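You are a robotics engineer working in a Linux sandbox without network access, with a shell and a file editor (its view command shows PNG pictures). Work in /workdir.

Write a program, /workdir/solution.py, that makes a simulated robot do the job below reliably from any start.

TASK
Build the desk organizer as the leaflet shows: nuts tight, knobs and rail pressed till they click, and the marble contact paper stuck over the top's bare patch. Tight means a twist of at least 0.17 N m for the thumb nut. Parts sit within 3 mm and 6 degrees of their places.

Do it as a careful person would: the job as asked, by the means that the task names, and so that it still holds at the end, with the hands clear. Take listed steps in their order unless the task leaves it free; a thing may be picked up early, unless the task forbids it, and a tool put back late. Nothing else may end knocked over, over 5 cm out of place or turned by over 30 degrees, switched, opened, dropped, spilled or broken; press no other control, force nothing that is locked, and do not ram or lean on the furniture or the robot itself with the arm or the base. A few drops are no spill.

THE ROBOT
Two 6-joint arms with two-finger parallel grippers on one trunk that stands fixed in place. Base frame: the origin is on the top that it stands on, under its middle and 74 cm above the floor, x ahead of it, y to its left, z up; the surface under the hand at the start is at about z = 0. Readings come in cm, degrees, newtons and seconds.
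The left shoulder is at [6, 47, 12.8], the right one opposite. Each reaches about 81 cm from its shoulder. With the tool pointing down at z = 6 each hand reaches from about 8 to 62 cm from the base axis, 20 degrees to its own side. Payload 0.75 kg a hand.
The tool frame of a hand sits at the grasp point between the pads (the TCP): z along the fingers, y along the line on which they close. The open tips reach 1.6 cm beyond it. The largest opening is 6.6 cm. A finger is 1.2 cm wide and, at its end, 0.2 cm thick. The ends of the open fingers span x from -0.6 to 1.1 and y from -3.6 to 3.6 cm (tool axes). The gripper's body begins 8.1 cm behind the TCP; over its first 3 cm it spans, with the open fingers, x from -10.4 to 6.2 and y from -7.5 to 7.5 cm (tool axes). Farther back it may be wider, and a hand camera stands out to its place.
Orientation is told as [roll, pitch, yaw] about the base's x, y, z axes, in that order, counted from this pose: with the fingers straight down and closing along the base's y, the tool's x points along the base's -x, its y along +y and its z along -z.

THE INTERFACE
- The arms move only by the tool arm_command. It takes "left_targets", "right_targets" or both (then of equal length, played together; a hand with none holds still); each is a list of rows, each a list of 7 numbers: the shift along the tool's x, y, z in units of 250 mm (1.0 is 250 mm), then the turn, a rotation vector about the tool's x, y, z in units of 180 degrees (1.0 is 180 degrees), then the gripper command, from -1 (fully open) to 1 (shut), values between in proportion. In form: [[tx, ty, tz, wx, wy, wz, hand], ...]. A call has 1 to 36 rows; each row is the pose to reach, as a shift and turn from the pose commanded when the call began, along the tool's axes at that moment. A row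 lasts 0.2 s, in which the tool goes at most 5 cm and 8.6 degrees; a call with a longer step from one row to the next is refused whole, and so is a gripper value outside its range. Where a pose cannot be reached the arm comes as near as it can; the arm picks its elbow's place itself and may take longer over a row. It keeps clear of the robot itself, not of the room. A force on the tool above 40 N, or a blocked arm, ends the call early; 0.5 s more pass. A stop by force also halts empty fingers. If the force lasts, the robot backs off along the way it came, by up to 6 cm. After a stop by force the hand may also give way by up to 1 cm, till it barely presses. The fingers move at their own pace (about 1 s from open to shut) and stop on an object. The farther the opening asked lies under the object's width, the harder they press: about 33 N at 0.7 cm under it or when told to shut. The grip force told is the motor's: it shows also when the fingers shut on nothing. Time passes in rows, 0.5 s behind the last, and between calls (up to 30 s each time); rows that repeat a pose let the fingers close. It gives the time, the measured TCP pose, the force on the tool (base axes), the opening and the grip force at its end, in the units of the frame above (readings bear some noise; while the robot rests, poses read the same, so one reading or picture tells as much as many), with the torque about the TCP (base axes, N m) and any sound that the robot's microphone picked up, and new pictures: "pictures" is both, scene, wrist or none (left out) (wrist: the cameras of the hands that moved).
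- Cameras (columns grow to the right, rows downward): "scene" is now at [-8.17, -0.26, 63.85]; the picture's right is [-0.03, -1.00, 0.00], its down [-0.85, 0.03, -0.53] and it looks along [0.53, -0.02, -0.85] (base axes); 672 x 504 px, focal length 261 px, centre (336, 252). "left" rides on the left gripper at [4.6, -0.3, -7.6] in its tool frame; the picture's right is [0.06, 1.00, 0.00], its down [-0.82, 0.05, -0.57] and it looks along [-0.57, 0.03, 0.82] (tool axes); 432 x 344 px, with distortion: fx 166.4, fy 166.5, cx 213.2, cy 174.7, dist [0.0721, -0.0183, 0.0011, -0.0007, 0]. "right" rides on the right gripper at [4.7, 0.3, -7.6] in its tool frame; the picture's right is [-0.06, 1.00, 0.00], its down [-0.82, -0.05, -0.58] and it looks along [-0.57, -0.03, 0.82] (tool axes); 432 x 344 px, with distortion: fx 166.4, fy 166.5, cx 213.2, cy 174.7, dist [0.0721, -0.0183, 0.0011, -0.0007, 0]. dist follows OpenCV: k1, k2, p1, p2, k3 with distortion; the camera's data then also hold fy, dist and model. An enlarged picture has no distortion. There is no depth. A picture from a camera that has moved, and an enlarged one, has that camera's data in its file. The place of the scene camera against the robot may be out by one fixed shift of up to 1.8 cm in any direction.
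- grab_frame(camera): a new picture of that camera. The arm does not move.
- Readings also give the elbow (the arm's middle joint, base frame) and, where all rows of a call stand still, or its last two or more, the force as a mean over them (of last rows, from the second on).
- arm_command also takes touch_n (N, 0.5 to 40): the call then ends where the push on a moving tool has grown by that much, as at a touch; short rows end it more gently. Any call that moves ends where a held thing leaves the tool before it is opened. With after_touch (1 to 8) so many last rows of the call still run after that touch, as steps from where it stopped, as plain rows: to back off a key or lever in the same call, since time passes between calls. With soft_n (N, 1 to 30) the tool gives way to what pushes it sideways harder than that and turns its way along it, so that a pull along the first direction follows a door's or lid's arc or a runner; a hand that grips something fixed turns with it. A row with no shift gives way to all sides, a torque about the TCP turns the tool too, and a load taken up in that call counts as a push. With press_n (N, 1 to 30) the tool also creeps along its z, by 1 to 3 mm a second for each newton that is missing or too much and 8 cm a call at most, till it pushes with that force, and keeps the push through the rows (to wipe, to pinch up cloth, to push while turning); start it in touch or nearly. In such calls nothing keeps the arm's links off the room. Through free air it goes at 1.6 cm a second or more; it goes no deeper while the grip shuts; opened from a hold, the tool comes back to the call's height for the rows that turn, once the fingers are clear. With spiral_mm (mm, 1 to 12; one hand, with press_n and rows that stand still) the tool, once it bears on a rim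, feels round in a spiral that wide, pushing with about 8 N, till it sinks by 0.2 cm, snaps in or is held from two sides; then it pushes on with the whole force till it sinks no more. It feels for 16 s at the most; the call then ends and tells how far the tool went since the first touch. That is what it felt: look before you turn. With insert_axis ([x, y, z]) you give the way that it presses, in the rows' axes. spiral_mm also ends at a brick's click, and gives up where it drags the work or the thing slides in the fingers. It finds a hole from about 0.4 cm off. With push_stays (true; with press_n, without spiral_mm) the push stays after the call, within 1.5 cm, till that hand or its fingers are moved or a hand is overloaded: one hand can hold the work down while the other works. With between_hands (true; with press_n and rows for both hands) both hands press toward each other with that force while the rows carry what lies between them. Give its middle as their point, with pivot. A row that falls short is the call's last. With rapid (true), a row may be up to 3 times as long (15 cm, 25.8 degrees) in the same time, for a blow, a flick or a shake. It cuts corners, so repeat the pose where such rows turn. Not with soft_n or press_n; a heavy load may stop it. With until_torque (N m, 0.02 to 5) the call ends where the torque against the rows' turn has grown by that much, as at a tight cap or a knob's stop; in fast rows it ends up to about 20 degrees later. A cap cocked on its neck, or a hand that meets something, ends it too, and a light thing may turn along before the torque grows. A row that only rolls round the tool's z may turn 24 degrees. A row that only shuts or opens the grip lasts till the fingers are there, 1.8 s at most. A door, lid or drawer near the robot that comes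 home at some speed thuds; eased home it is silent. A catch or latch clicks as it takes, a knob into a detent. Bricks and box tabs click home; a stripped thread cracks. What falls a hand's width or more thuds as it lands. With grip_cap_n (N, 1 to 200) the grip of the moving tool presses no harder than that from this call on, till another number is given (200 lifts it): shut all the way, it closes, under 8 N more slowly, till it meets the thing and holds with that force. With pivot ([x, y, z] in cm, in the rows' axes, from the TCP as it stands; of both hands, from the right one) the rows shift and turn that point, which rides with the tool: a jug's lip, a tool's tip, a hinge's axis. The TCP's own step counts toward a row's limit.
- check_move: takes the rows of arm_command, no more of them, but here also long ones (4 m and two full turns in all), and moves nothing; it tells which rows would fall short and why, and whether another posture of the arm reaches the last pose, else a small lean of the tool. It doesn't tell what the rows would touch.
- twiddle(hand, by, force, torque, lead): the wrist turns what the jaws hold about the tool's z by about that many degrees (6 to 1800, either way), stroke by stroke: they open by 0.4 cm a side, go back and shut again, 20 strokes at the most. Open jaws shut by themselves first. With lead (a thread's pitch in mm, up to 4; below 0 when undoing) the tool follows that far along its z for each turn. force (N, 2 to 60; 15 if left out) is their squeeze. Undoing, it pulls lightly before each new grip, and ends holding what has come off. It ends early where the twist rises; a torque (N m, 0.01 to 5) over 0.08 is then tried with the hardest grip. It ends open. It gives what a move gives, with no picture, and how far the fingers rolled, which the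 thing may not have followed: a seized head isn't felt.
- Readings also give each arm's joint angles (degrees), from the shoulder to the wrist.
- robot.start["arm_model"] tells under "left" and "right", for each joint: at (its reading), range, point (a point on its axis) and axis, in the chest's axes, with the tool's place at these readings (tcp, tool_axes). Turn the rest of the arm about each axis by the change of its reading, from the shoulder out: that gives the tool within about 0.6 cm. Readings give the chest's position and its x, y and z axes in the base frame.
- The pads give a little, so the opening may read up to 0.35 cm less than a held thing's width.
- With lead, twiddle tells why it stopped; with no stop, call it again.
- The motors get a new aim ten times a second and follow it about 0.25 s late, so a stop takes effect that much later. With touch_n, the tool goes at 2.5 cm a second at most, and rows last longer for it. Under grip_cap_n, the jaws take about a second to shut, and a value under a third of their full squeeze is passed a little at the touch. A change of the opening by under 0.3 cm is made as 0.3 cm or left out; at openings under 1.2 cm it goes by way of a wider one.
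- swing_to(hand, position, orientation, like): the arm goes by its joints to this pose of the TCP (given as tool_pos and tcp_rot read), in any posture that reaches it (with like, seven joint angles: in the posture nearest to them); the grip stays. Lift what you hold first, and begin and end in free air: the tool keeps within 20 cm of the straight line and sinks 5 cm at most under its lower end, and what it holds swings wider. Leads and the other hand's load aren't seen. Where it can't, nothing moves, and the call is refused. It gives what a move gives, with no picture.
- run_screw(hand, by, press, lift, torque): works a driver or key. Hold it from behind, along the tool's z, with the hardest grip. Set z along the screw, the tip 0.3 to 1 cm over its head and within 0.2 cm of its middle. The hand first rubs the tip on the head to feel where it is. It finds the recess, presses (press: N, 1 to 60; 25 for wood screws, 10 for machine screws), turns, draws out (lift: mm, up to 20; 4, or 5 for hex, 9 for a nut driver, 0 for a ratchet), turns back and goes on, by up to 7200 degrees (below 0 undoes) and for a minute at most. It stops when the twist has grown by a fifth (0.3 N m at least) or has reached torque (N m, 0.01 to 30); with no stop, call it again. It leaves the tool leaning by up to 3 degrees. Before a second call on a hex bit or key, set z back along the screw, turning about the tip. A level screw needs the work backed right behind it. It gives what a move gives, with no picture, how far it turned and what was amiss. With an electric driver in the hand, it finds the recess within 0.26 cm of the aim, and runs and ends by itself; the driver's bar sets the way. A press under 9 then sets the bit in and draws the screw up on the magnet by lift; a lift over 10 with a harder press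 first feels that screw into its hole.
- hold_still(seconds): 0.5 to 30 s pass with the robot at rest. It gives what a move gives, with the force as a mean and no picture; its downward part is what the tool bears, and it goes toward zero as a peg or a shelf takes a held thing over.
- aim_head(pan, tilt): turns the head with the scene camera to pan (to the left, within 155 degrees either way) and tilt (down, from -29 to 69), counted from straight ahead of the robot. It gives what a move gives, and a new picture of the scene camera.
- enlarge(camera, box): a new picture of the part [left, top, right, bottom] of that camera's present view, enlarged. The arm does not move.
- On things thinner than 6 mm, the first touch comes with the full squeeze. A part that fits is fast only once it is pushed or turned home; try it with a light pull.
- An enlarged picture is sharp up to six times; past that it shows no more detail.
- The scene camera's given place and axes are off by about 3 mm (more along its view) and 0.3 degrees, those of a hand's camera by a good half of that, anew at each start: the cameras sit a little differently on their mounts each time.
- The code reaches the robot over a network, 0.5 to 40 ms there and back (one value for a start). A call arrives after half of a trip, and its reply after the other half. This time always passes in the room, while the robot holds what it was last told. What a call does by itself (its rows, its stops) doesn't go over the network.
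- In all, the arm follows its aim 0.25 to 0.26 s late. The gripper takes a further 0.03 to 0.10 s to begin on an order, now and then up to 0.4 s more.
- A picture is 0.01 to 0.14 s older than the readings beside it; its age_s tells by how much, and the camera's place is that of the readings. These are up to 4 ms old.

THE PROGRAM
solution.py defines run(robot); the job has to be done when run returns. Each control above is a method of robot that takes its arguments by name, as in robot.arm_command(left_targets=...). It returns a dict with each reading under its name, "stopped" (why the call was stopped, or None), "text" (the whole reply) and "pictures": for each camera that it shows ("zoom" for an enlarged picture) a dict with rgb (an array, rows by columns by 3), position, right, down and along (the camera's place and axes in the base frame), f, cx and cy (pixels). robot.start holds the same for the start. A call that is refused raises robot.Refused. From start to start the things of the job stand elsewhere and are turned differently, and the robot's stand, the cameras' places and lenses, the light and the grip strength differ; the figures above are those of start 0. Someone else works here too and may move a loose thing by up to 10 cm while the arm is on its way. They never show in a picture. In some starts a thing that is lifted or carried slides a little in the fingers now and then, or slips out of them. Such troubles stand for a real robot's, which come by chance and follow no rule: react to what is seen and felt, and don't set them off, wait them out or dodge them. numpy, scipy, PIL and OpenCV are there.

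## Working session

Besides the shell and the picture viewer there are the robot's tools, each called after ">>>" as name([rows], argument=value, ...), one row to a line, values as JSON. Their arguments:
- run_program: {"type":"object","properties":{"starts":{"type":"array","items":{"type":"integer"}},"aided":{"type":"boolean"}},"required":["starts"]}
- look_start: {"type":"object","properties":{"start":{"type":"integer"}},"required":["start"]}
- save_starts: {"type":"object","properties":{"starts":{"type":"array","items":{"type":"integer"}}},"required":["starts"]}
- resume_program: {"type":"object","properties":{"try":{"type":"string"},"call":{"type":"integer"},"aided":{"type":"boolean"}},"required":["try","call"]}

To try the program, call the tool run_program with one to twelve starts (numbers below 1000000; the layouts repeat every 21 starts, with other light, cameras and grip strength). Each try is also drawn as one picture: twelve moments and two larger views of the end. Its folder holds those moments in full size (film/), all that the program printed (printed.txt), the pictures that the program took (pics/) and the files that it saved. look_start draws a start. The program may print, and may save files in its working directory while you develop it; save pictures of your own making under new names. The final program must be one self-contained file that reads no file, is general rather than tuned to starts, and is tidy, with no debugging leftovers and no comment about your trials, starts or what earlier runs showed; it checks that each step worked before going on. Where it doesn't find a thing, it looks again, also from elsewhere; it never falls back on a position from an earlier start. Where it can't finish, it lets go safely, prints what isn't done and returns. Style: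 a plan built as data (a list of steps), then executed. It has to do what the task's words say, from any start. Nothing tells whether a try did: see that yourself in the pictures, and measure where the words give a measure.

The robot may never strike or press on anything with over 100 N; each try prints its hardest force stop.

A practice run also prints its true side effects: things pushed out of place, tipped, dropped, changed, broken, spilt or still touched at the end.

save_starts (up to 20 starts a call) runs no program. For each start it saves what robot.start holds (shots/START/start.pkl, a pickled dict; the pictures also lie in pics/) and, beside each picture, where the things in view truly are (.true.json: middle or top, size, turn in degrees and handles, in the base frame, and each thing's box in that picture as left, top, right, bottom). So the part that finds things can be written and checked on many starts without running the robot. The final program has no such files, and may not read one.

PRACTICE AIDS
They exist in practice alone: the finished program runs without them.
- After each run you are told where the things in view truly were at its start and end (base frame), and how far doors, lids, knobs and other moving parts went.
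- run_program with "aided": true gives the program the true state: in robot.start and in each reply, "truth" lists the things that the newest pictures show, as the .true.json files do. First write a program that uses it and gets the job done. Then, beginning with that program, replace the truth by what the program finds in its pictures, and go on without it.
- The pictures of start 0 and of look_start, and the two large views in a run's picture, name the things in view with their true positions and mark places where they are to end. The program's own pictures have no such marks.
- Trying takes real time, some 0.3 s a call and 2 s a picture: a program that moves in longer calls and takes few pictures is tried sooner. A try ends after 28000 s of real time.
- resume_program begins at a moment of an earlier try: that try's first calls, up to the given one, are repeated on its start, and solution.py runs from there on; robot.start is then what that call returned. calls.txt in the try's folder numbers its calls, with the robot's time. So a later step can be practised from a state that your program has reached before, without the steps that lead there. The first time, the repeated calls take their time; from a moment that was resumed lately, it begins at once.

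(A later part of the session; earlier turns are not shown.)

```bash
cd /workdir; cat src/c_parts.py src/d_arm.py | head -c 29000
```

```text
from b_vision import *


# ----------------------------------------------------------------------------
# The kit: colours, shapes, and where the leaflet puts each part.
# The base's x runs towards the cups, its y towards the back.
# ----------------------------------------------------------------------------

def green(log):
    return ramp(log[..., 1] - log[..., 0], 0.05, 0.13) * ramp(log[..., 1] - log[..., 2], -0.07, 0.0)


def pink(log):
    return ramp(log[..., 0] - 2 * log[..., 1] + log[..., 2], 0.08, 0.16) * ramp(log[..., 0] - log[..., 1], 0.08, 0.16)


def yellow(log):
    return ramp(2 * log[..., 1] - log[..., 0] - log[..., 2], 0.1, 0.25) * ramp(log[..., 0] - log[..., 1], -0.04, 0.06)


def brown(log):
    return ramp(log[..., 0] - log[..., 2], 0.15, 0.25) * ramp(log[..., 1] - log[..., 2], 0.04, 0.1)


def blue(log):
    return ramp(log[..., 2] - log[..., 1], 0.12, 0.22)


def plain(log):
    return ramp(np.ptp(log, axis=-1), 0.4, 0.25)


COLOURS = {"upright": green, "drawer": pink, "nut": yellow, "knob": yellow, "rail": yellow, "block": brown, "bag": brown,
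           "stand": plain}

ROUND = ("nut", "knob", "tall cup", "short cup")
SMALL = (*ROUND, "rail", "drawer")
PANELS = ("upright", "back", "top")
DECK = 1.6
SLOT_DEPTH = 0.6
MIDDLE = -3.4
STUD_X = 10.2
STUD_TOP = 8.4
ROOF = DECK - SLOT_DEPTH + 5.6 + 0.8
RAIL_Y = 4.6
PATCH_Y = -1.0
PEG = 0.7
TOP_SEAT = shift(MIDDLE, 0, ROOF - 0.4)
PAPER_EDGE = np.array([0, 3.7, 0])


def make_base():
    shape = Shape(0.5).box(np.array([0, 0, DECK - 0.6]), [31, 12, 1.2])
    for k in (-1, 0, 1):
        shape.rectangle(shift(MIDDLE + 8 * k, -0.4, DECK), 0.88, 9.48)
    shape.rectangle(shift(MIDDLE, 4.9, DECK), 16.88, 0.47)
    for k in (-1, 1):
        shape.circle(shift(12.5, 2.9 * k, DECK), 2.25)
        x = MIDDLE + STUD_X * k
        for low, high in itertools.pairwise([DECK + 0.3, *np.linspace(ROOF, STUD_TOP - 0.2, 5)]):
            shape.rod([x, 0, low], [x, 0, high], 0.26)
        shape.solid([x, 0, STUD_TOP / 2], [0.35, 0.35, STUD_TOP])
    return shape


def make_top():
    shape = Shape(0.5).box(np.zeros(3), [22.8, 11.6, 0.8]).rectangle(shift(0, PATCH_Y, 0.4), 15.0, 6.8)
    for k in (-1, 1):
        shape.circle(shift(STUD_X * k, 0, 0.4), 0.38).circle(shift(7 * k, RAIL_Y, 0.4), 0.34)
    return shape


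def make_paper():
    """The outline leaves out the end that is bent up in the fingers."""
    shape = Shape(0.3).rectangle(np.eye(4), 15.6, 7.4).solid([0, 0, 0], [15.6, 7.4, 0.03])
    shape.rows = shape.rows[shape.rows[:, 0, 0] < 3]
    return shape


def make_drawer():
    """x across, y towards the open side, z out of the front."""
    shape = Shape(0.35).box(np.array([0, 0, 4.4]), [7, 4.7, 0.9]).box(np.array([0, -0.2, -0.45]), [7, 4.3, 8.8])
    return shape.circle(shift(z=4.85), 0.34).rectangle(frame([0, 1.95, -0.25], EY, EZ), 6.2, 8.4)


def lathe(shape, profile, x=0.0):
    """Adds round pieces (bottom, top, radius) on an upright axis."""
    for low, high, radius in profile:
        shape.rod([x, 0, low], [x, 0, high], radius)
        shape.circle(shift(x, 0, high), radius, rim=True).circle(shift(x, 0, low) @ TOOL_DOWN, radius, rim=True)
        for yaw in (0, 45, 90, 135):
            shape.boxes.append((flat_pose(x, 0, yaw, (low + high) / 2),
                                np.array([0.92 * radius, 0.38 * radius, (high - low) / 2])))
    return shape


def make_cup(height):
    return lathe(Shape(0.3), [(0, height, 2.2)]).circle(shift(z=height), 1.9)


def make_rail():
    shape = Shape(0.2).rod([-6.2, 0, 3.8], [6.2, 0, 3.8], 0.3).solid([0, 0, 3.8], [14, 0.42, 0.42])
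    for x in (-7, 7):
        shape.rod([x, 0, 0.9], [x, 0, 3.1], 0.3).solid([x, 0, 2.3], [0.42, 0.42, 3])
        lathe(shape, [(0.05, PEG, 0.29), (PEG, 0.9, 0.55)], x)
    return shape


def make_block():
    shape = Shape(0.4).box(np.array([0, 0, 0.9]), [18.0, 7.0, 1.8])
    for k in (-1, 1):
        shape.circle(shift(7 * k, 1.8, 1.8), 0.34).circle(shift(3.5 * k, -2.2, 1.8), 0.34)
    return shape


def make_leaflet():
    face = turn(EX, 64) @ shift(y=15.15)
    shape = Shape(0.7).rectangle(face, 42.5, 30.3)
    shape.boxes.append((face @ shift(z=-3), np.array([21.25, 15.15, 3])))
    return shape.rectangle(face @ shift(y=-1.15), 20.4, 26.4).rectangle(face @ shift(y=-1.15), 40.8, 8.8)


def make_fingers():
    shape = Shape(0.12)
    for s in (-1, 1):
        low, high = (-0.1, 3.307 * s, 1.6), (0.815, 3.307 * s, 1.6)
        shape.line(low, high, -s * EY, EZ).line(low, (-1.3, 3.63 * s, -1.5), -s * EY, np.array([-0.9, 0, 0.4]))
        shape.line((0.815, 3.507 * s, 1.6), (1.206, 4.6 * s, -0.5), EX, np.array([0, 0.8 * s, 0.6]))
    return shape


SHAPES = {
    "base": make_base(),
    "upright": Shape(0.3).box(np.zeros(3), [9.4, 0.8, 5.6]),
    "back": Shape(0.3).box(np.zeros(3), [16.8, 0.4, 5.6]),
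    "top": make_top(),
    "nut": lathe(Shape(0.15), [(0, 1.1, 0.79), (1.12, 2.06, 1.23)]),
    "paper": make_paper(),
    "rail": make_rail(),
    "drawer": make_drawer(),
    "knob": lathe(Shape(0.12), [(0.05, PEG, 0.29), (PEG, 0.9, 0.65), (1.72, 2.54, 0.88)]).rod([0, 0, 1.1], [0, 0, 1.7], 0.4),
    "tall cup": make_cup(9.0),
    "short cup": make_cup(4.5),
    "rack": Shape(0.6).box(np.array([0, -6.8, 1.15]), [22.8, 17.2, 2.3]),
    "stand": Shape(0.5).box(np.array([0, 0, 3.0]), [16.6, 5.6, 6.0]),
    "block": make_block(),
    "leaflet": make_leaflet(),
    "bag": Shape(0.8).box(np.array([0, 0, 8.0]), [28.0, 15.0, 16.0]),
}
# Where parts are kept: in the rack, on the peeling stand and in the block.
HOMES = [("rack", "top", shift(z=6.6) @ turn(EX, 90)), ("rack", "back", shift(0, -4.6, 3.6)),
         *(("rack", "upright", shift(x, y, 3.6)) for x, y in ((-6.3, -13.8), (6.3, -13.8), (0, -9.2))),
         ("stand", "paper", shift(0, -1.75, 6.0)), ("block", "rail", shift(0, 1.8, 1.8 - PEG)),
         *(("block", "knob", shift(x, -2.2, 1.8 - PEG)) for x in (-3.5, 3.5))]
for keeper, kept, home in HOMES[:6]:
    SHAPES[keeper].join(SHAPES[kept], home)
FINGERS = make_fingers()
BULK = {kind: np.concatenate([apply(box, grid_points(-half, half, 2.0)) for box, half in shape.boxes[::2 if kind in ROUND else 1]])
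        for kind, shape in SHAPES.items()}
# The paper hangs from its end while it is carried.
BULK["paper"] = grid_points([2, -3.7, -14], [7.8, 3.7, 0], 2.0)
# How a part may be put down on the desk, and how it may be found there.
STANCES = {"drawer": [shift(z=4.85), shift(z=2.35) @ turn(EX, 90)], "rail": [np.eye(4), shift(0, 2, 0.62) @ turn(EX, 95)],
           "upright": [shift(z=2.8)], "back": [shift(z=2.8)], "top": [shift(z=5.8) @ turn(EX, 90)], "paper": [shift(z=3)]}
LIES = STANCES | dict.fromkeys((*PANELS, "paper"), [])


@dataclass(eq=False)
class Part:
    """A thing on the desk. It lies at pose, or sits at seat on the base, or is held at grasp in a hand."""
    kind: str
    pose: np.ndarray
    seat: np.ndarray = None
    grasp: np.ndarray = None
    clicked: bool = False
    # Of the last look: how many points of its outline were in sight, and the share of them that lay on edges.
    count: int = 0
    support: float = 0.0

    @property
    def shape(self):
        return SHAPES[self.kind]

    def bulk(self, place):
        """Points all over the part."""
        return apply(place, BULK[self.kind])

    def corners(self, place=None):
        return apply(self.pose if place is None else place, self.shape.rows[::3, 0])
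from c_parts import *


# ----------------------------------------------------------------------------
# One arm: its calibration, its bulk, and moves that make up for sag and friction.
# ----------------------------------------------------------------------------

OPEN = 6.6
PAD = np.array([0.3, 0.0, 0.8])
TIP = np.array([0.35, 0.0, 1.6])
CORNERS = np.array(list(itertools.product((-1, 1), repeat=3)), float)
# A finger in sections: z, x from, x to, and its inner and outer face counted from the pad.
FINGER = np.array([[1.6, -0.2, 0.85, 0.0, 0.25], [0.6, -0.6, 1.1, 0.0, 0.6], [-1.5, -1.3, 1.5, 0.2, 1.5],
                   [-4.5, -2.6, 2.5, 0.4, 2.6], [-6.5, -3.4, 2.9, 0.4, 2.9], [-8.1, -2.6, 2.4, 0.4, 2.9]])
# The rest of the hand, as boxes from corner to corner: slide, camera, camera mount and wrist.
HAND_BOXES = np.array([[[-2.8, -7.5, -11.3], [3.0, 7.5, -8.1]], [[3.0, -1.4, -9.8], [6.2, 1.4, -7.2]],
                       [[-10.4, -2.6, -15.5], [-2.8, 2.6, -10.0]], [[-3.0, -2.8, -23.0], [2.8, 2.8, -11.3]]])


class Trouble(Exception):
    """A step did not go as meant."""


def finger_points(opening, side, levels=FINGER[:, 0]):
    low, high, inner, outer = (np.interp(-levels, -FINGER[:, 0], FINGER[:, k]) for k in range(1, 5))
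    return np.concatenate([np.column_stack([x, side * (opening / 2 + y), levels])
                           for x in (low, (low + high) / 2, high) for y in (inner, outer)])


HAND_POINTS = np.concatenate([grid_points(low, high, 1.9) for low, high in HAND_BOXES])


@functools.lru_cache(maxsize=None)
def hand_points(opening):
    """Points all over the hand, and the room that each of them needs."""
    levels = np.array([1.6, 1.1, 0.6, 0.0, -0.7, -1.5, -2.4, -3.4, -4.5, -5.5, -6.5])
    fingers = np.concatenate([finger_points(opening, side, levels) for side in (-1, 1)])
    return np.concatenate([fingers, HAND_POINTS]), np.append(0.025 * (1.6 - fingers[:, 2]), [0.8] * len(HAND_POINTS))


def beam(a, b, half_width):
    """The box around a link from a to b."""
    return frame((a + b) / 2, b - a, cross(EZ, b - a) + 1e-6), np.array([half_width, half_width, norm(b - a) / 2])


def tolerance(axis, across, along, angle):
    """Weights for errors in a pose: one for so many cm across or along an axis, or for so many degrees."""
    weights = np.diag([1 / across] * 3 + [1 / angle] * 3)
    weights[:3, :3] += np.outer(axis, axis) * (1 / along - 1 / across)
    return weights


class Arm:
    # Unknowns of the calibration: joint offsets, shift and tilt of the arm's foot, pose of its camera.
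    SPREAD = np.array([1.2, 0.6, 0.5, 3.5, 2.5, 2.5, 0.25, 0.25, 0.25, 0.1, 0.1, 0.17, 0.17, 0.25, 0.17, 0.17, 0.17])
    # Degrees by which each joint trails its command: through friction, and per newton metre of weight.
    BAND = np.array([0.2, 0.55, 0.3, 0.08, 0.06, 0.27])
    GIVE = np.array([0.35, 0.16, 0.16, 0.7, 0.45, 1.0])
    REST = np.array([-20.0, -25.0, 92.0, 0.0, 110.0, 0.0])

    def __init__(self, robot, name):
        self.robot, self.name = robot, name
        start = robot.start
        self.kin = Kinematics(start["arm_model"][name], np.array(start["chest position"]))
        self.errors = np.zeros(len(self.SPREAD))
        self.held = self.hold = self.exit = self.partner = None
        self.heard = ""
        self.read(start)
        self.mount = inv(self.kin.forward(self.q)) @ camera_pose(start["pictures"][name])
        self.opening = OPEN
        self.forget_aim()

    # -- where it is --

    def read(self, reply):
        axes = Rotation.from_euler("xyz", reply[self.name + "_tcp_rot"], degrees=True).as_matrix()
        self.q = np.array(reply[self.name + "_joint angles"], float)[Kinematics.JOINTS]
        finer = self.kin.nearest(pose(reply[self.name + "_tool_pos"], axes) @ TOOL_DOWN, self.q)
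        if finer is not None and np.abs(finer - self.q).max() < 3:
            self.q = finer
        self.width = reply[self.name + "_grip_width"]
        self.heard += " ".join(line for line in reply["text"].splitlines() if line.startswith("heard"))
        self.tool = self.tool_at(self.q)
        if self.held:
            self.held.pose = self.tool @ self.held.grasp

    def foot(self, errors):
        return twist(np.append(errors[6:11], 0))

    def tool_at(self, q, errors=None):
        errors = self.errors if errors is None else errors
        return self.foot(errors) @ self.kin.forward(q + errors[:6])

    def camera_in_hand(self, errors=None):
        return self.mount @ twist((self.errors if errors is None else errors)[11:])

    def postures(self, T, margin=5.0):
        found = [q - self.errors[:6] for q in self.kin.postures(inv(self.foot(self.errors)) @ T, margin)]
        return [q for q in found if q[2] > 22 and self.kin.slack(q) > margin / 2]

    def solve(self, T, near, within=100):
        """The joint angles for a pose close to the posture near, or None."""
        found = [q for q in self.postures(T, 1.0) if np.abs(q - near).max() < within]
        return min(found, key=lambda q: norm(q - near), default=None)

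    def follow(self, poses, q):
        """Joint angles along straight lines through the poses, or None where they cannot be reached."""
        path, last = [], self.tool_at(q)
        for T in poses:
            distance, angle = gap(last, T)
            count = int(max(distance / 2.5, angle / 8)) + 1
            for k in range(count):
                q = self.solve(blend(last, T, (k + 1) / count), q)
                if q is None:
                    return None
                path.append(q)
            last = T
        return path

    def links(self, q):
        _, points, _ = self.kin.chain(q + self.errors[:6])
        return [beam(points[1], points[2], 4.5), beam(points[2], points[3], 3.6)]

    def body(self, q, local):
        """These points of the hand and twelve along the forearm, in a posture; and a few along the middle of both."""
        tool, joints, _ = self.kin.chain(q + self.errors[:6])
        tool = self.foot(self.errors) @ tool
        forearm = np.linspace(joints[2], apply(tool, [0, 0, -20]), 12)
        return np.vstack([apply(tool, local), forearm]), np.vstack([forearm, apply(tool, [[0, 0, -11], [0, 0, -3]])])

    def boxes(self):
        """The boxes that the arm fills now."""
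        reach = self.width / 2 + 2.5
        corners = [*HAND_BOXES, [[-2.6, -reach, -8.1], [2.5, reach, -1.5]],
                   [[-1, 1.3 - reach, -1.5], [1.3, reach - 1.3, 1.6]]]
        return [(self.tool @ pose(np.mean(c, axis=0)), np.ptp(c, axis=0) / 2) for c in corners] + self.links(self.q)

    # -- moving --

    def sag(self, q):
        tool, points, axes = self.kin.chain(q)
        centres = np.array([(points[1] + 2 * points[2]) / 3, 0.4 * points[2] + 0.6 * points[3],
                            points[3] + 9 * tool[:3, 2]])
        weights = np.array([7.8, 7.2, 7.4]) * (np.arange(6)[:, None] <= [1, 2, 4])
        levers = (weights[..., None] * (centres - points[:, None])).sum(axis=1) / 100
        return -self.GIVE * (axes[:, 0] * levers[:, 1] - axes[:, 1] * levers[:, 0])

    def forget_aim(self):
        """After a call that chose its own way, the last command is taken to be where the arm rests."""
        self.goal, self.side, self.bias = self.q.copy(), np.zeros(6), np.zeros(6)
        self.aim = self.kin.forward(self.q - self.sag(self.q))
        self.aim_known = False

    def send(self, aims, **options):
        """One call with these commanded poses as its rows."""
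        grip = float(np.clip(1 - 2 * self.opening / OPEN, -1, 1))
        rows = [(twist_of(inv(self.aim) @ T) / [25, 25, 25, 180, 180, 180]).tolist() + [grip] for T in aims]
        reply = self.robot.arm_command(**{self.name + "_targets": rows}, **options)
        self.aim = aims[-1]
        for arm in (self, self.partner):
            arm.read(reply)
        if reply["stopped"] or "press_n" in options:
            self.forget_aim()
        if "now the measured one" in (reply["stopped"] or ""):
            self.aim = self.kin.forward(self.q)
        return reply

    def play(self, path, speed=22.0, rest=0, exact=False, **options):
        """Runs through a list of joint angles at speed cm/s at most."""
        aims, place = [], self.kin.forward(self.goal)
        path, lengths = np.array([self.goal, *path]), [0.0]
        for before, q, pace in zip(path, path[1:], np.resize(speed, len(path))):
            last, place = place, self.kin.forward(q)
            distance, angle = gap(last, place)
            lengths.append(lengths[-1] + max(distance / (0.2 * pace), angle / 7.5, np.abs(q - before).max() / 10, 1e-6))
            lengths[-1] = np.ceil(lengths[-1]) if exact else lengths[-1]
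        for length in np.linspace(0, lengths[-1], int(np.ceil(lengths[-1])) + 1)[1:]:
            q = np.array([np.interp(length, lengths, column) for column in path.T])
            self.side = np.clip(self.side + (q - self.goal) / 0.03, -1, 1)
            self.bias *= np.exp(-np.abs(q - self.goal).max() / 30)
            self.goal = q
            last, aim = aims[-1] if aims else self.aim, self.kin.forward(q - self.sag(q) + self.BAND * self.side + self.bias)
            distance, angle = gap(last, aim)
            count = int(max(distance / 4.9, angle / 8.5)) + 1
            aims += [blend(last, aim, (k + 1) / count) for k in range(count)]
        aims += aims[-1:] * rest
        for first in range(0, len(aims), 36):
            reply = self.send(aims[first:first + 36], **options)
            if reply["stopped"] and not options:
                raise Trouble(f"the {self.name} arm was stopped: {reply['stopped']}")
            if reply["stopped"]:
                break
        return reply

    def swing(self, q):
        aim = self.kin.forward(q - self.sag(q))
        angles = Rotation.from_matrix((aim @ TOOL_DOWN)[:3, :3]).as_euler("xyz", degrees=True)
        self.read(self.robot.swing_to(hand=self.name, position=aim[:3, 3].tolist(), orientation=angles.tolist(),
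                                      like=np.insert(q, 2, 0).tolist()))
        self.forget_aim()
        self.goal, self.aim, self.aim_known = q.copy(), aim, True

    def move(self, *poses, speed=10.0, **options):
        """Goes in straight lines through the poses."""
        path = self.follow(poses, self.goal)
        if path is None:
            raise Trouble(f"the {self.name} arm does not reach that far")
        return self.play(path, speed, exact=True, **options)

    def levers(self, point):
        """Shift of a point of the tool, and turn of the tool, for a degree at each joint."""
        jacobian = self.kin.jacobian(self.q + self.errors[:6])
        jacobian[:3] += np.radians(np.cross(jacobian[3:].T, self.tool[:3, :3] @ point)).T
        return jacobian

    def surest_step(self, change, point, weights):
        """The joint step for a small change of pose that leaves the least to the joints' friction."""
        choices, levers, wanted = [], weights @ self.levers(point), weights @ change
        for moved in itertools.product((0, 1), (0, 1), (0, 1), (1,), (1,), (0, 1)):
            effect = levers * moved
            step = np.linalg.solve(effect.T @ effect + 0.3 * np.eye(6), effect.T @ wanted)
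            doubt = (0.03 + 0.3 * self.BAND * (step * self.side < 0)) * norm(effect, axis=0)
            choices.append((norm(wanted - effect @ step) ** 2 + doubt @ doubt, step))
        return min(choices, key=lambda choice: choice[0])[1]

    def settle(self, T, point, weights, tries=4):
        """Nudges the arm till a point of the tool is where the pose T puts it."""
        for _ in range(tries):
            miss = np.concatenate([apply(T, point) - apply(self.tool, point), rotvec_of(T @ inv(self.tool))])
            self.bias = np.clip(self.bias + self.goal - self.q, -1.5, 1.5)
            self.goal = self.q.copy()
            if np.abs(weights @ miss).max() < 1:
                return
            self.play([self.q + self.surest_step(miss, point, weights)], rest=1)

    def nudge(self, point, changes, weights):
        """Shifts a point of the tool and turns the tool by a few small amounts, all counted from the present goal."""
        steps = [self.surest_step(np.resize(np.append(change, [0] * 3), 6), point, weights) for change in changes]
        self.play([self.goal + step for step in steps], speed=2, exact=True)

    def back_off(self, distance):
        """Draws the hand back along its fingers, as straight as the arm can."""
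        path = self.follow([self.tool @ shift(z=-distance)], self.goal)
        change = np.append(-distance * self.tool[:3, 2], np.zeros(3))
        self.play(path or [self.q + self.surest_step(change, TIP, tolerance(EZ, 0.2, 0.2, 3))], 6)

    def push(self, point, force, rows=4):
        """Winds up the joints so that a point of the tool pushes with this force; the next move ends it."""
        wind = self.GIVE * (force @ self.levers(point)[:3]) / np.radians(100)
        aim = self.kin.forward(self.q - self.sag(self.q) + self.bias + wind + self.BAND * np.clip(10 * wind, -1, 1))
        self.goal = self.q.copy()
        return self.send([blend(self.aim, aim, (k + 1) / rows) for k in range(rows)])

    @property
    def rolled(self):
        return self.kin.sense * self.q[5]

    def roll(self, angle, step=22.0, **options):
        """Turns the hand about its own axis."""
        count = int(abs(angle) / step) + 1
        self.goal[5] += self.kin.sense * angle
        self.side[5] = np.sign(self.kin.sense * angle)
        return self.send([self.aim @ turn(EZ, angle * (k + 1) / count) for k in range(count)], **options)

    def grip(self, opening, **options):
        self.opening = opening
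        self.send([self.aim] * 2, **options)
        return self.width
```

```bash
cd /workdir; cat src/e_shop.py | head -c 29000
```

```text
from d_arm import *


# ----------------------------------------------------------------------------
# The desk as the program knows it: cameras, calibration, parts, and free ways between them.
# ----------------------------------------------------------------------------

FOUND = 0.62
SPOTS = np.array(list(itertools.product(np.arange(8, 48, 1.5), np.arange(-42, 36, 1.5), [0.0])))
DESK_TOP = (shift(z=-50.35), [200, 200, 50])
# The arms keep off the wall with its sill, and off the things on the next table.
OUT_OF_BOUNDS = [(shift(88, 0, 60), [20, 100, 50]), (shift(91, 0, 0), [20, 100, 10]), (shift(50, -78, 0), [24, 20, 8])]


def distances(points, places, halves, radii=0.0):
    """For each box, how far the nearest of the points is outside it."""
    places, halves = np.asarray(places), np.asarray(halves)
    over = np.abs(places[:, :3, :3].transpose(0, 2, 1) @ (points.T - places[:, :3, 3:])) - halves[..., None]
    return (norm(np.maximum(over, 0), axis=1) + np.minimum(over.max(axis=1), 0) - radii).min(axis=1)


def on_desk(x):
    return np.array([x[0], x[1], 0, 0, 0, x[2]])


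def nudged(T, six):
    """A pose shifted and turned about its own origin, in the desk's axes."""
    return pose(T[:3, 3] + six[:3], rotation(six[3:]) @ T[:3, :3])


class Desk:
    SCENE_SPREAD = np.array([1.1, 1.1, 1.1, 0.3, 0.3, 0.3])

    def __init__(self, robot):
        self.robot = robot
        self.left, self.right = self.arms = Arm(robot, "left"), Arm(robot, "right")
        self.left.partner, self.right.partner = self.right, self.left
        self.parts = []
        self.fixtures = [(pose(arm.kin.shoulder * [1, 1, 0]), half) for arm in self.arms for half in ([11, 11, 2], [7.5, 7.5, 16])]
        self.fixtures += [(np.eye(4), [6, 6, 4.5]), (np.eye(4), [3.8, 3.8, 11]), beam(8 * EZ - EX, 64 * EZ - 14 * EX, 2.3)]
        self.fixtures += OUT_OF_BOUNDS
        self.base = Part("base", np.eye(4))
        self.scene = robot.start["pictures"]["scene"]
        self.scene_errors = np.zeros(6)
        self.lenses = {arm.name: robot.start["pictures"][arm.name] for arm in self.arms}
        self.greys = {"scene": [], "left": [], "right": []}

    def of_kind(self, *kinds):
        return [part for part in self.parts if part.kind in kinds]

    def loose(self, *kinds):
        return [part for part in self.of_kind(*kinds) if part.seat is None]

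    def seated(self, kind, seat):
        """The part of this kind that has been brought to a seat, or None."""
        return next((part for part in self.of_kind(kind) if part.seat is not None and gap(part.seat, seat)[0] < 7), None)

    def set_base(self, place):
        self.base.pose = place
        for part in self.parts:
            if part.seat is not None:
                part.pose = place @ part.seat

    # -- pictures --

    def scene_pose(self, errors=None):
        return nudged(camera_pose(self.scene), self.scene_errors if errors is None else errors)

    def look(self, points, arm=None, border=1.0):
        """An enlarged picture of these points, from a hand's camera or else from the scene camera."""
        name, lens = (arm.name, self.lenses[arm.name]) if arm else ("scene", self.scene)
        camera = arm.tool @ arm.camera_in_hand() if arm else self.scene_pose()
        size = np.array(lens["rgb"].shape[1::-1], float)
        seen = apply(inv(camera), points)
        depth = np.maximum(seen[:, 2:], 2.0)
        low, high = (np.clip([lens["cx"], lens["cy"]] + lens["f"] * (seen[:, :2] + edge) / depth, 0, size)
                     for edge in (-border, border))
        low, high = low.min(axis=0), high.max(axis=0)
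        half = size / 2 * max(((high - low) / size).max(), 1 / 7)
        middle = np.clip((low + high) / 2, half, size - half)
        box = np.concatenate([middle - half, middle + half]).round().astype(int).tolist()
        view = View(self.robot.enlarge(camera=name, box=box)["pictures"]["zoom"], camera)
        self.mask_arms(view, arm)
        self.balance(view, self.greys[name])
        return view

    def overview(self):
        """All that the scene camera sees, put together from nine enlarged pictures."""
        height, width = self.scene["rgb"].shape[:2]
        tiles = [[self.robot.enlarge(camera="scene", box=[u, v, u + width // 3, v + height // 3])["pictures"]["zoom"]
                  for u in range(0, width, width // 3)] for v in range(0, height, height // 3)]
        rgb = np.vstack([np.hstack([tile["rgb"] for tile in row]) for row in tiles])
        view = View(tiles[0][0] | {"rgb": rgb}, self.scene_pose())
        self.mask_arms(view, None)
        self.balance(view, self.greys["scene"])
        for seam in range(-3, 3):
            view.masked[height + seam::height] = view.masked[:, width + seam::width] = 1
        return view

    def balance(self, view, greys):
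        """Takes the colour of the bare desk, in the first pictures of a camera, for white."""
        if len(greys) < 7:
            spots = SPOTS[~behind_boxes(SPOTS, view.pose[:3, 3], self.blocks(margin=1))]
            pixels = view.project(spots)[view.holds(view.project(spots), 3)]
            if len(pixels) > 40:
                grey = np.median(sample(view.rgb, pixels), axis=0) + 1
                greys.append(grey / grey[1])
        view.white = np.float32(np.median(greys or [np.ones(3)], axis=0))

    def mask_arms(self, view, owner):
        view.masked = np.zeros(view.rgb.shape[:2], np.uint8)
        for arm in self.arms:
            levels = FINGER[:4 if arm is owner else None, 0]
            pieces = [apply(arm.tool, finger_points(arm.width, side, levels)) for side in (-1, 1)]
            if arm is not owner:
                boxes = arm.boxes()
                pieces += [apply(place, CORNERS * half) for place, half in boxes[:4] + boxes[6:]]
            for piece in pieces:
                seen = apply(inv(view.pose), piece)
                if seen[:, 2].min() > 1:
                    cv2.fillConvexPoly(view.masked, cv2.convexHull(view.pixels(seen).astype(np.int32)), 1)
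        view.masked = cv2.dilate(view.masked, np.ones((7, 7), np.uint8))

    def blocks(self, *but, margin=0.1):
        return [box for part in self.parts if part not in but for box in part.shape.blocks(part.pose, margin)]

    def freedom(self, part, doubt, first, rides):
        """A part's pose as a function of the fitted numbers, their spread, and the spans over which to try them."""
        own, holder, before, base = slice(first, first + 6), self.holder(part), part.pose, self.base.pose
        swing = min(np.degrees(1.3 * doubt / np.ptp(part.shape.rows[:, 0], axis=0).max()), 25)
        if holder:
            pad, swing = holder.tool @ pose(PAD), max(swing, 7 * doubt)
            rest = inv(pad) @ before
            return (lambda x: pad @ twist(x[own]) @ rest, [doubt / 2, 0.05, doubt / 2, 0.7, swing, 0.7],
                    {first: doubt, first + 2: doubt, first + 4: swing})
        loose = [doubt / 2, *[min(5 * doubt, 3)] * 2] if part.seat is not None else [0.05, 1, 1] if part.kind in PANELS else [0.02] * 3
        return (lambda x: nudged(base, rides * x[:6]) @ inv(base) @ nudged(before, x[own]),
                [doubt, doubt, *loose, 0.01 if part.kind in ROUND else swing],
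                {first: doubt, first + 1: doubt} | ({} if part.kind in ROUND else {first + 5: swing}))

    def measure(self, views, doubts, least=FOUND):
        """Corrects the poses of parts (part: by how many cm it may be out). Tells whether all of them were found."""
        RECORD(self, views, doubts)
        roofs = [top for top in self.of_kind("top") if top.seat is not None and self.base in doubts and top not in doubts]
        doubts = dict.fromkeys([self.base] * (self.base in doubts) + roofs, 0.06) | doubts
        places, spans, groups, spread = {}, {}, {}, []
        for k, (part, doubt) in enumerate(doubts.items()):
            rides = part.seat is not None and self.base in doubts
            places[part], own_spread, spans[part] = self.freedom(part, doubt, 6 * k, rides)
            spread += own_spread
            groups[part] = [Sighting(view, part.shape, places[part], lambda x, n=n, view=view: view.pose @ twist(x[n:n + 6]),
                                     self.blocks(part), COLOURS.get(part.kind),
                                     [*range(6 * rides), *range(6 * k, 6 * k + 6), *range(n, n + 6)])
                            for n, view in zip(itertools.count(6 * len(doubts), 6), views)]
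        for view in views:
            spread += [0.01] * 3 + [0.03] * 3 if view is views[0] else [0.07] * 3 + [0.15] * 3
        sightings, x = sum(groups.values(), []), np.zeros(len(spread))
        for roof in roofs:
            groups[roof] = groups[self.base] = groups[roof] + groups[self.base]
        for part, doubt in doubts.items():
            if doubt > 0.3:
                x = scan(groups[part], x, spans[part], doubt)
        x, _ = fit(sightings, spread, (0.4, 0.2, 0.1), x)
        SHOW(sightings, x)
        for part, group in groups.items():
            part.count, part.support = sum(sighting.count for sighting in group), support(group)
        found = [part for part in doubts if part.support > least]
        for k, part in enumerate(doubts):
            note('  measure', part.kind, support(groups[part]), [s.count for s in groups[part]], x[6 * k:6 * k + 6])
        for part in found:
            self.put(part, places[part](x))
        return len(found) == len(doubts)

    def holder(self, part):
        return next((arm for arm in self.arms if arm.held is part), None)

    def put(self, part, place):
        """Notes that a part is at this pose."""
        part.pose = place
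        if self.holder(part):
            part.grasp = inv(self.holder(part).tool) @ place
        elif part is self.base:
            self.set_base(place)
        elif part.seat is not None:
            part.seat = inv(self.base.pose) @ place

    # -- calibration --

    def camera_for(self, numbers, arm, q):
        if arm is None:
            return self.scene_pose(numbers[34:40])
        errors = numbers[:17] if arm is self.left else numbers[17:34]
        return arm.camera_in_hand(errors) if q is None else arm.tool_at(q, errors) @ arm.camera_in_hand(errors)

    def adjust(self, records, base):
        """Fits the errors of both arms and all cameras to what the cameras saw of the base and the fingers."""
        spread = np.concatenate([Arm.SPREAD, Arm.SPREAD, self.SCENE_SPREAD, [3, 3, 3]])
        numbers = np.concatenate([self.left.errors, self.right.errors, self.scene_errors,
                                  (self.base.pose - base)[:2, 3], [wrap(yaw_of(self.base.pose) - yaw_of(base))]])

        def miss(record, numbers):
            arm, q, seen, weight = record
            place = np.eye(4) if arm and q is None else nudged(base, on_desk(numbers[40:]))
            return weight @ twist_of(inv(place @ seen) @ self.camera_for(numbers, arm, q))

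        for round_ in range(3):
            information, pull = np.diag(spread ** -2.0), -numbers / spread ** 2
            for record in records:
                now, jacobian = miss(record, numbers), np.zeros((6, len(numbers)))
                own = {self.left: range(17), self.right: range(17, 34), None: range(34, 40)}[record[0]]
                for k in [*own, 40, 41, 42]:
                    jacobian[:, k] = (miss(record, numbers + 1e-2 * np.eye(len(numbers))[k]) - now) / 1e-2
                trust = 1 / (1 + now @ now / 12) if round_ or record is not records[-1] else 1
                information += trust * jacobian.T @ jacobian
                pull -= trust * jacobian.T @ now
            numbers = numbers + np.linalg.solve(information, pull)
        self.left.errors, self.right.errors, self.scene_errors = numbers[:17], numbers[17:34], numbers[34:40]
        for arm in self.arms:
            arm.tool = arm.tool_at(arm.q)
        self.set_base(nudged(base, on_desk(numbers[40:])))
        return [float(norm(miss(record, numbers))) for record in records]

    def locate_camera(self, view, shape, place, spread, reach, blocks=()):
        """The camera's pose against a shape that it sees, a weight for errors in it, and the fit's support."""
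        sighting = Sighting(view, shape, lambda x: place, lambda x: view.pose @ twist(x), list(blocks))
        swivel = np.degrees(reach / norm((place - view.pose)[:3, 3]))
        sighting.colour = green if shape is self.base.shape else None
        x = scan([sighting], np.zeros(6), {3: swivel, 4: swivel, 5: swivel}, reach)
        sighting.colour = None
        x, information = fit([sighting], spread, np.geomspace(reach / 2, 0.05, 6), x)
        floor = np.diag(np.square([0.02, 0.02, 0.02, 0.06, 0.06, 0.1]))
        weight = np.linalg.cholesky(np.linalg.inv(np.linalg.inv(information + 1e-3 * np.eye(6)) + floor)).T
        return inv(place) @ view.pose @ twist(x), weight, sighting.support

    def viewpoints(self, arm):
        """Postures from which the hand's camera sees the base, as unlike each other as can be."""
        found = []
        for heading, tilt, spin, distance in itertools.product(range(0, 360, 45), (12, 32, 50), (0, 90, 180, 270), (13, 20)):
            T = turn(EZ, heading) @ turn(EY, tilt) @ turn(EZ, spin) @ TOOL_DOWN
            T = pose(apply(self.base.pose, [0, 0, DECK]), T) @ shift(-1, 0, -distance)
            found += [q for q in arm.postures(T, 12) if 25 < q[4] and abs(q[3]) < 60 and abs(q[5]) < 110
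                      and T[2, 3] > 11 and self.room(arm, [q]) > 3.5]
        scale = np.array([2, 1.5, 1, 1.5, 1.2, 0.5])
        chosen = [min(found, key=lambda q: norm((q - arm.q) * scale))]
        while len(chosen) < 6:
            chosen.append(max(found, key=lambda q: min(norm((q - c) * scale) for c in chosen)))
        tour = chosen[:1]
        for _ in range(5):
            tour.append(min((c for c in chosen if not any(c is t for t in tour)), key=lambda c: np.abs(c - tour[-1]).max()))
        return tour

    def calibrate(self, arms):
        """Finds the errors of the scene camera and of these arms, and corrects the parts that were seen with the old ones."""
        base, shape = self.base.pose, self.base.shape
        before = self.scene_pose()
        view = self.look(self.base.corners())
        records = [(None, None, *self.locate_camera(view, shape, base, [3] * 6, 2.0, self.blocks(self.base))[:2])]
        misses = self.adjust(records, base)
        for arm in arms:
            for q in self.viewpoints(arm):
                self.travel(arm, q, rest=2)
                known = sum(record[0] is arm for record in records)
                if known == 0:
                    view = self.look(apply(arm.tool, FINGERS.rows[:, 0]), arm, 0.3)
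                    view.pose, view.masked = arm.camera_in_hand(), None
                    records.append((arm, None, *self.locate_camera(view, FINGERS, np.eye(4), Arm.SPREAD[11:], 0.4)[:2]))
                view = self.look(self.base.corners(), arm, 1.5)
                seen, weight, support = self.locate_camera(view, shape, self.base.pose, [1.5] * 3 + [5] * 3,
                                                           3.5 if known < 4 else 1.5, self.blocks(self.base))
                if support > 0.7:
                    records.append((arm, arm.q, seen, weight))
                    misses = self.adjust(records, base)
                    note('cal', arm.name, round(support, 2), np.round(misses, 1))
            self.travel(arm, Arm.REST)
        for part in self.parts:
            if part is not self.base:
                eye, ray = self.scene_pose()[:3, 3], (self.scene_pose() @ inv(before))[:3, :3] @ (part.pose - before)[:3, 3]
                part.pose = pose(eye + ray * (part.pose[2, 3] - eye[2]) / ray[2], part.pose)
        note('errors', self.left.errors, self.right.errors, self.scene_errors)
        if any(sum(record[0] is arm and miss < 6 for record, miss in zip(records, misses)) < 5 for arm in arms):
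            raise Trouble("the hand cameras do not agree on where the base is")

    def watch(self, arm, points, side, rises=(25, 40, 55)):
        """Brings a hand's camera to where it sees these points, if it can be from along the line side."""
        middle = points.mean(axis=0)
        distance = np.clip(2 * norm(points - middle, axis=1).max(), 23, 28)
        blocks = arm.partner.boxes() + self.blocks(arm.partner.held, margin=-0.1)
        options = []
        for heading, rise in itertools.product(range(0, 360, 20), rises):
            outward = (turn(EZ, heading) @ turn(EY, -rise))[:3, 0]
            cost = 4 * behind_boxes(points, middle + distance * outward, blocks).mean() - 3 * abs(outward @ side)
            for flip, far in itertools.product((1, -1), (1.0, 1.3)):
                camera = frame(middle + far * distance * outward, -outward, flip * np.cross(outward, EZ))
                T = camera @ turn(EY, 12) @ pose(-arm.mount[:3, 3])
                options += [(cost + far + abs(q[3]) / 90 + (q[4] < 15), q) for q in arm.postures(T, 8)]
        for _, q in sorted(options, key=lambda option: option[0])[:60]:
            if self.room(arm, [q], OPEN) > 3:
                self.travel(arm, q, OPEN, rest=1)
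                return True
        return False

    # -- free ways --

    def clearances(self, arm, path, opening=None, load=None, but=(), partner=True):
        """How near the hand, its load and the forearm come to each part along a path of joint angles; None is the rest."""
        local, radii = hand_points(arm.width if opening is None else opening)
        if load is not None:
            local, radii = np.concatenate([local, load]), np.append(radii, np.zeros(len(load)))
        radii = np.append(radii, [3.8] * 12)
        spans = [4] * 12 + [12, 8 if load is None else 4 + norm(load, axis=1).max()]
        rows = [(None, *box) for box in [DESK_TOP] + self.fixtures + (arm.partner.boxes() if partner else [])]
        rows += [(part, *box) for part in self.parts if part is not arm.held and part not in but
                 and (part.kind != "paper" or part.seat is None)
                 for box in part.shape.blocks(part.pose, 0.0)]
        owners, places, halves = (np.array(column) for column in zip(*rows))
        least = np.full(len(rows), 5.0)
        for q in path:
            points, spine = arm.body(q, local)
            near = distances(spine, places, halves, spans) < least
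            least[near] = np.minimum(least[near], distances(points, places[near], halves[near], radii))
        return {owners[k]: least[k] for k in np.argsort(-least)}

    def room(self, arm, path, opening=None, load=None):
        return min(self.clearances(arm, path, opening, load).values())

    def travel(self, arm, q, opening=None, rest=0):
        """Takes the arm to a posture by its joints, over whatever is in between."""
        arm.exit = None
        if not arm.aim_known:
            with contextlib.suppress(self.robot.Refused):
                arm.swing(arm.q)
        if opening is not None:
            arm.opening = opening
        widest = max(arm.width, arm.opening)
        load = arm.held.bulk(arm.held.grasp) if arm.held else None
        start = arm.goal
        count = int(max(np.abs(q - start).max() / 6, gap(arm.tool, arm.tool_at(q))[0] / 2.5)) + 1
        shares = np.linspace(0, 1, count + 1)[:, None]
        straight = start + shares * (q - start)
        ends = [min(self.room(arm, [end], widest, load), 3.0) - 0.3 for end in (start, q)]
        places = np.array([arm.tool_at(p)[:3, 3] for p in straight])
        wanted = np.minimum(2.7, np.minimum(ends[0] + 0.2 * norm(places - places[0], axis=1),
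                                            ends[1] + 0.2 * norm(places - places[-1], axis=1)))
        steps = np.abs(np.arange(count + 1) - np.arange(count + 1)[:, None])
        raises, rooms, tried = np.zeros(count + 1), np.zeros(count + 1), np.full(count + 1, -1.0)
        while (raises != tried).any():
            for k in np.flatnonzero(raises != tried):
                rooms[k], tried[k] = self.room(arm, [straight[k] - raises[k] * np.eye(6)[1]], widest, load), raises[k]
            raises = (raises + 3 * (rooms < wanted) - 2.5 * np.maximum(steps - 1, 0)).max(axis=1)
            if raises.max() > 45:
                raise Trouble(f"the {arm.name} arm finds no free way")
        path = straight - raises[:, None] * np.eye(6)[1]
        rooms = np.concatenate([ends[:1], rooms, ends[1:]])
        arm.play([*path, q], np.interp(np.minimum(rooms[1:], rooms[:-1]), [1.5, 4.5], [8, 24]), rest)
        if np.abs(arm.q - q).max() > 6:
            note('posture missed', arm.q, q)
            arm.swing(q)

    def retire(self, arm):
        if np.abs(arm.q - Arm.REST).max() > 5:
            self.travel(arm, Arm.REST)

    def clear_view(self):
        """Takes both arms to rest, the higher hand first."""
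        for arm in sorted(self.arms, key=lambda arm: -arm.tool[2, 3]):
            with contextlib.suppress(Trouble):
                self.retire(arm)
        for arm in self.arms:
            self.retire(arm)

    def nearest_arms(self, points):
        return sorted(self.arms, key=lambda arm: norm(points.mean(axis=0) - arm.kin.shoulder))


def SHOW(*_):
    pass


RECORD = SHOW


def note(*words):
    print(*(np.round(w, 2) if isinstance(w, (np.ndarray, float)) else w for w in words))
```

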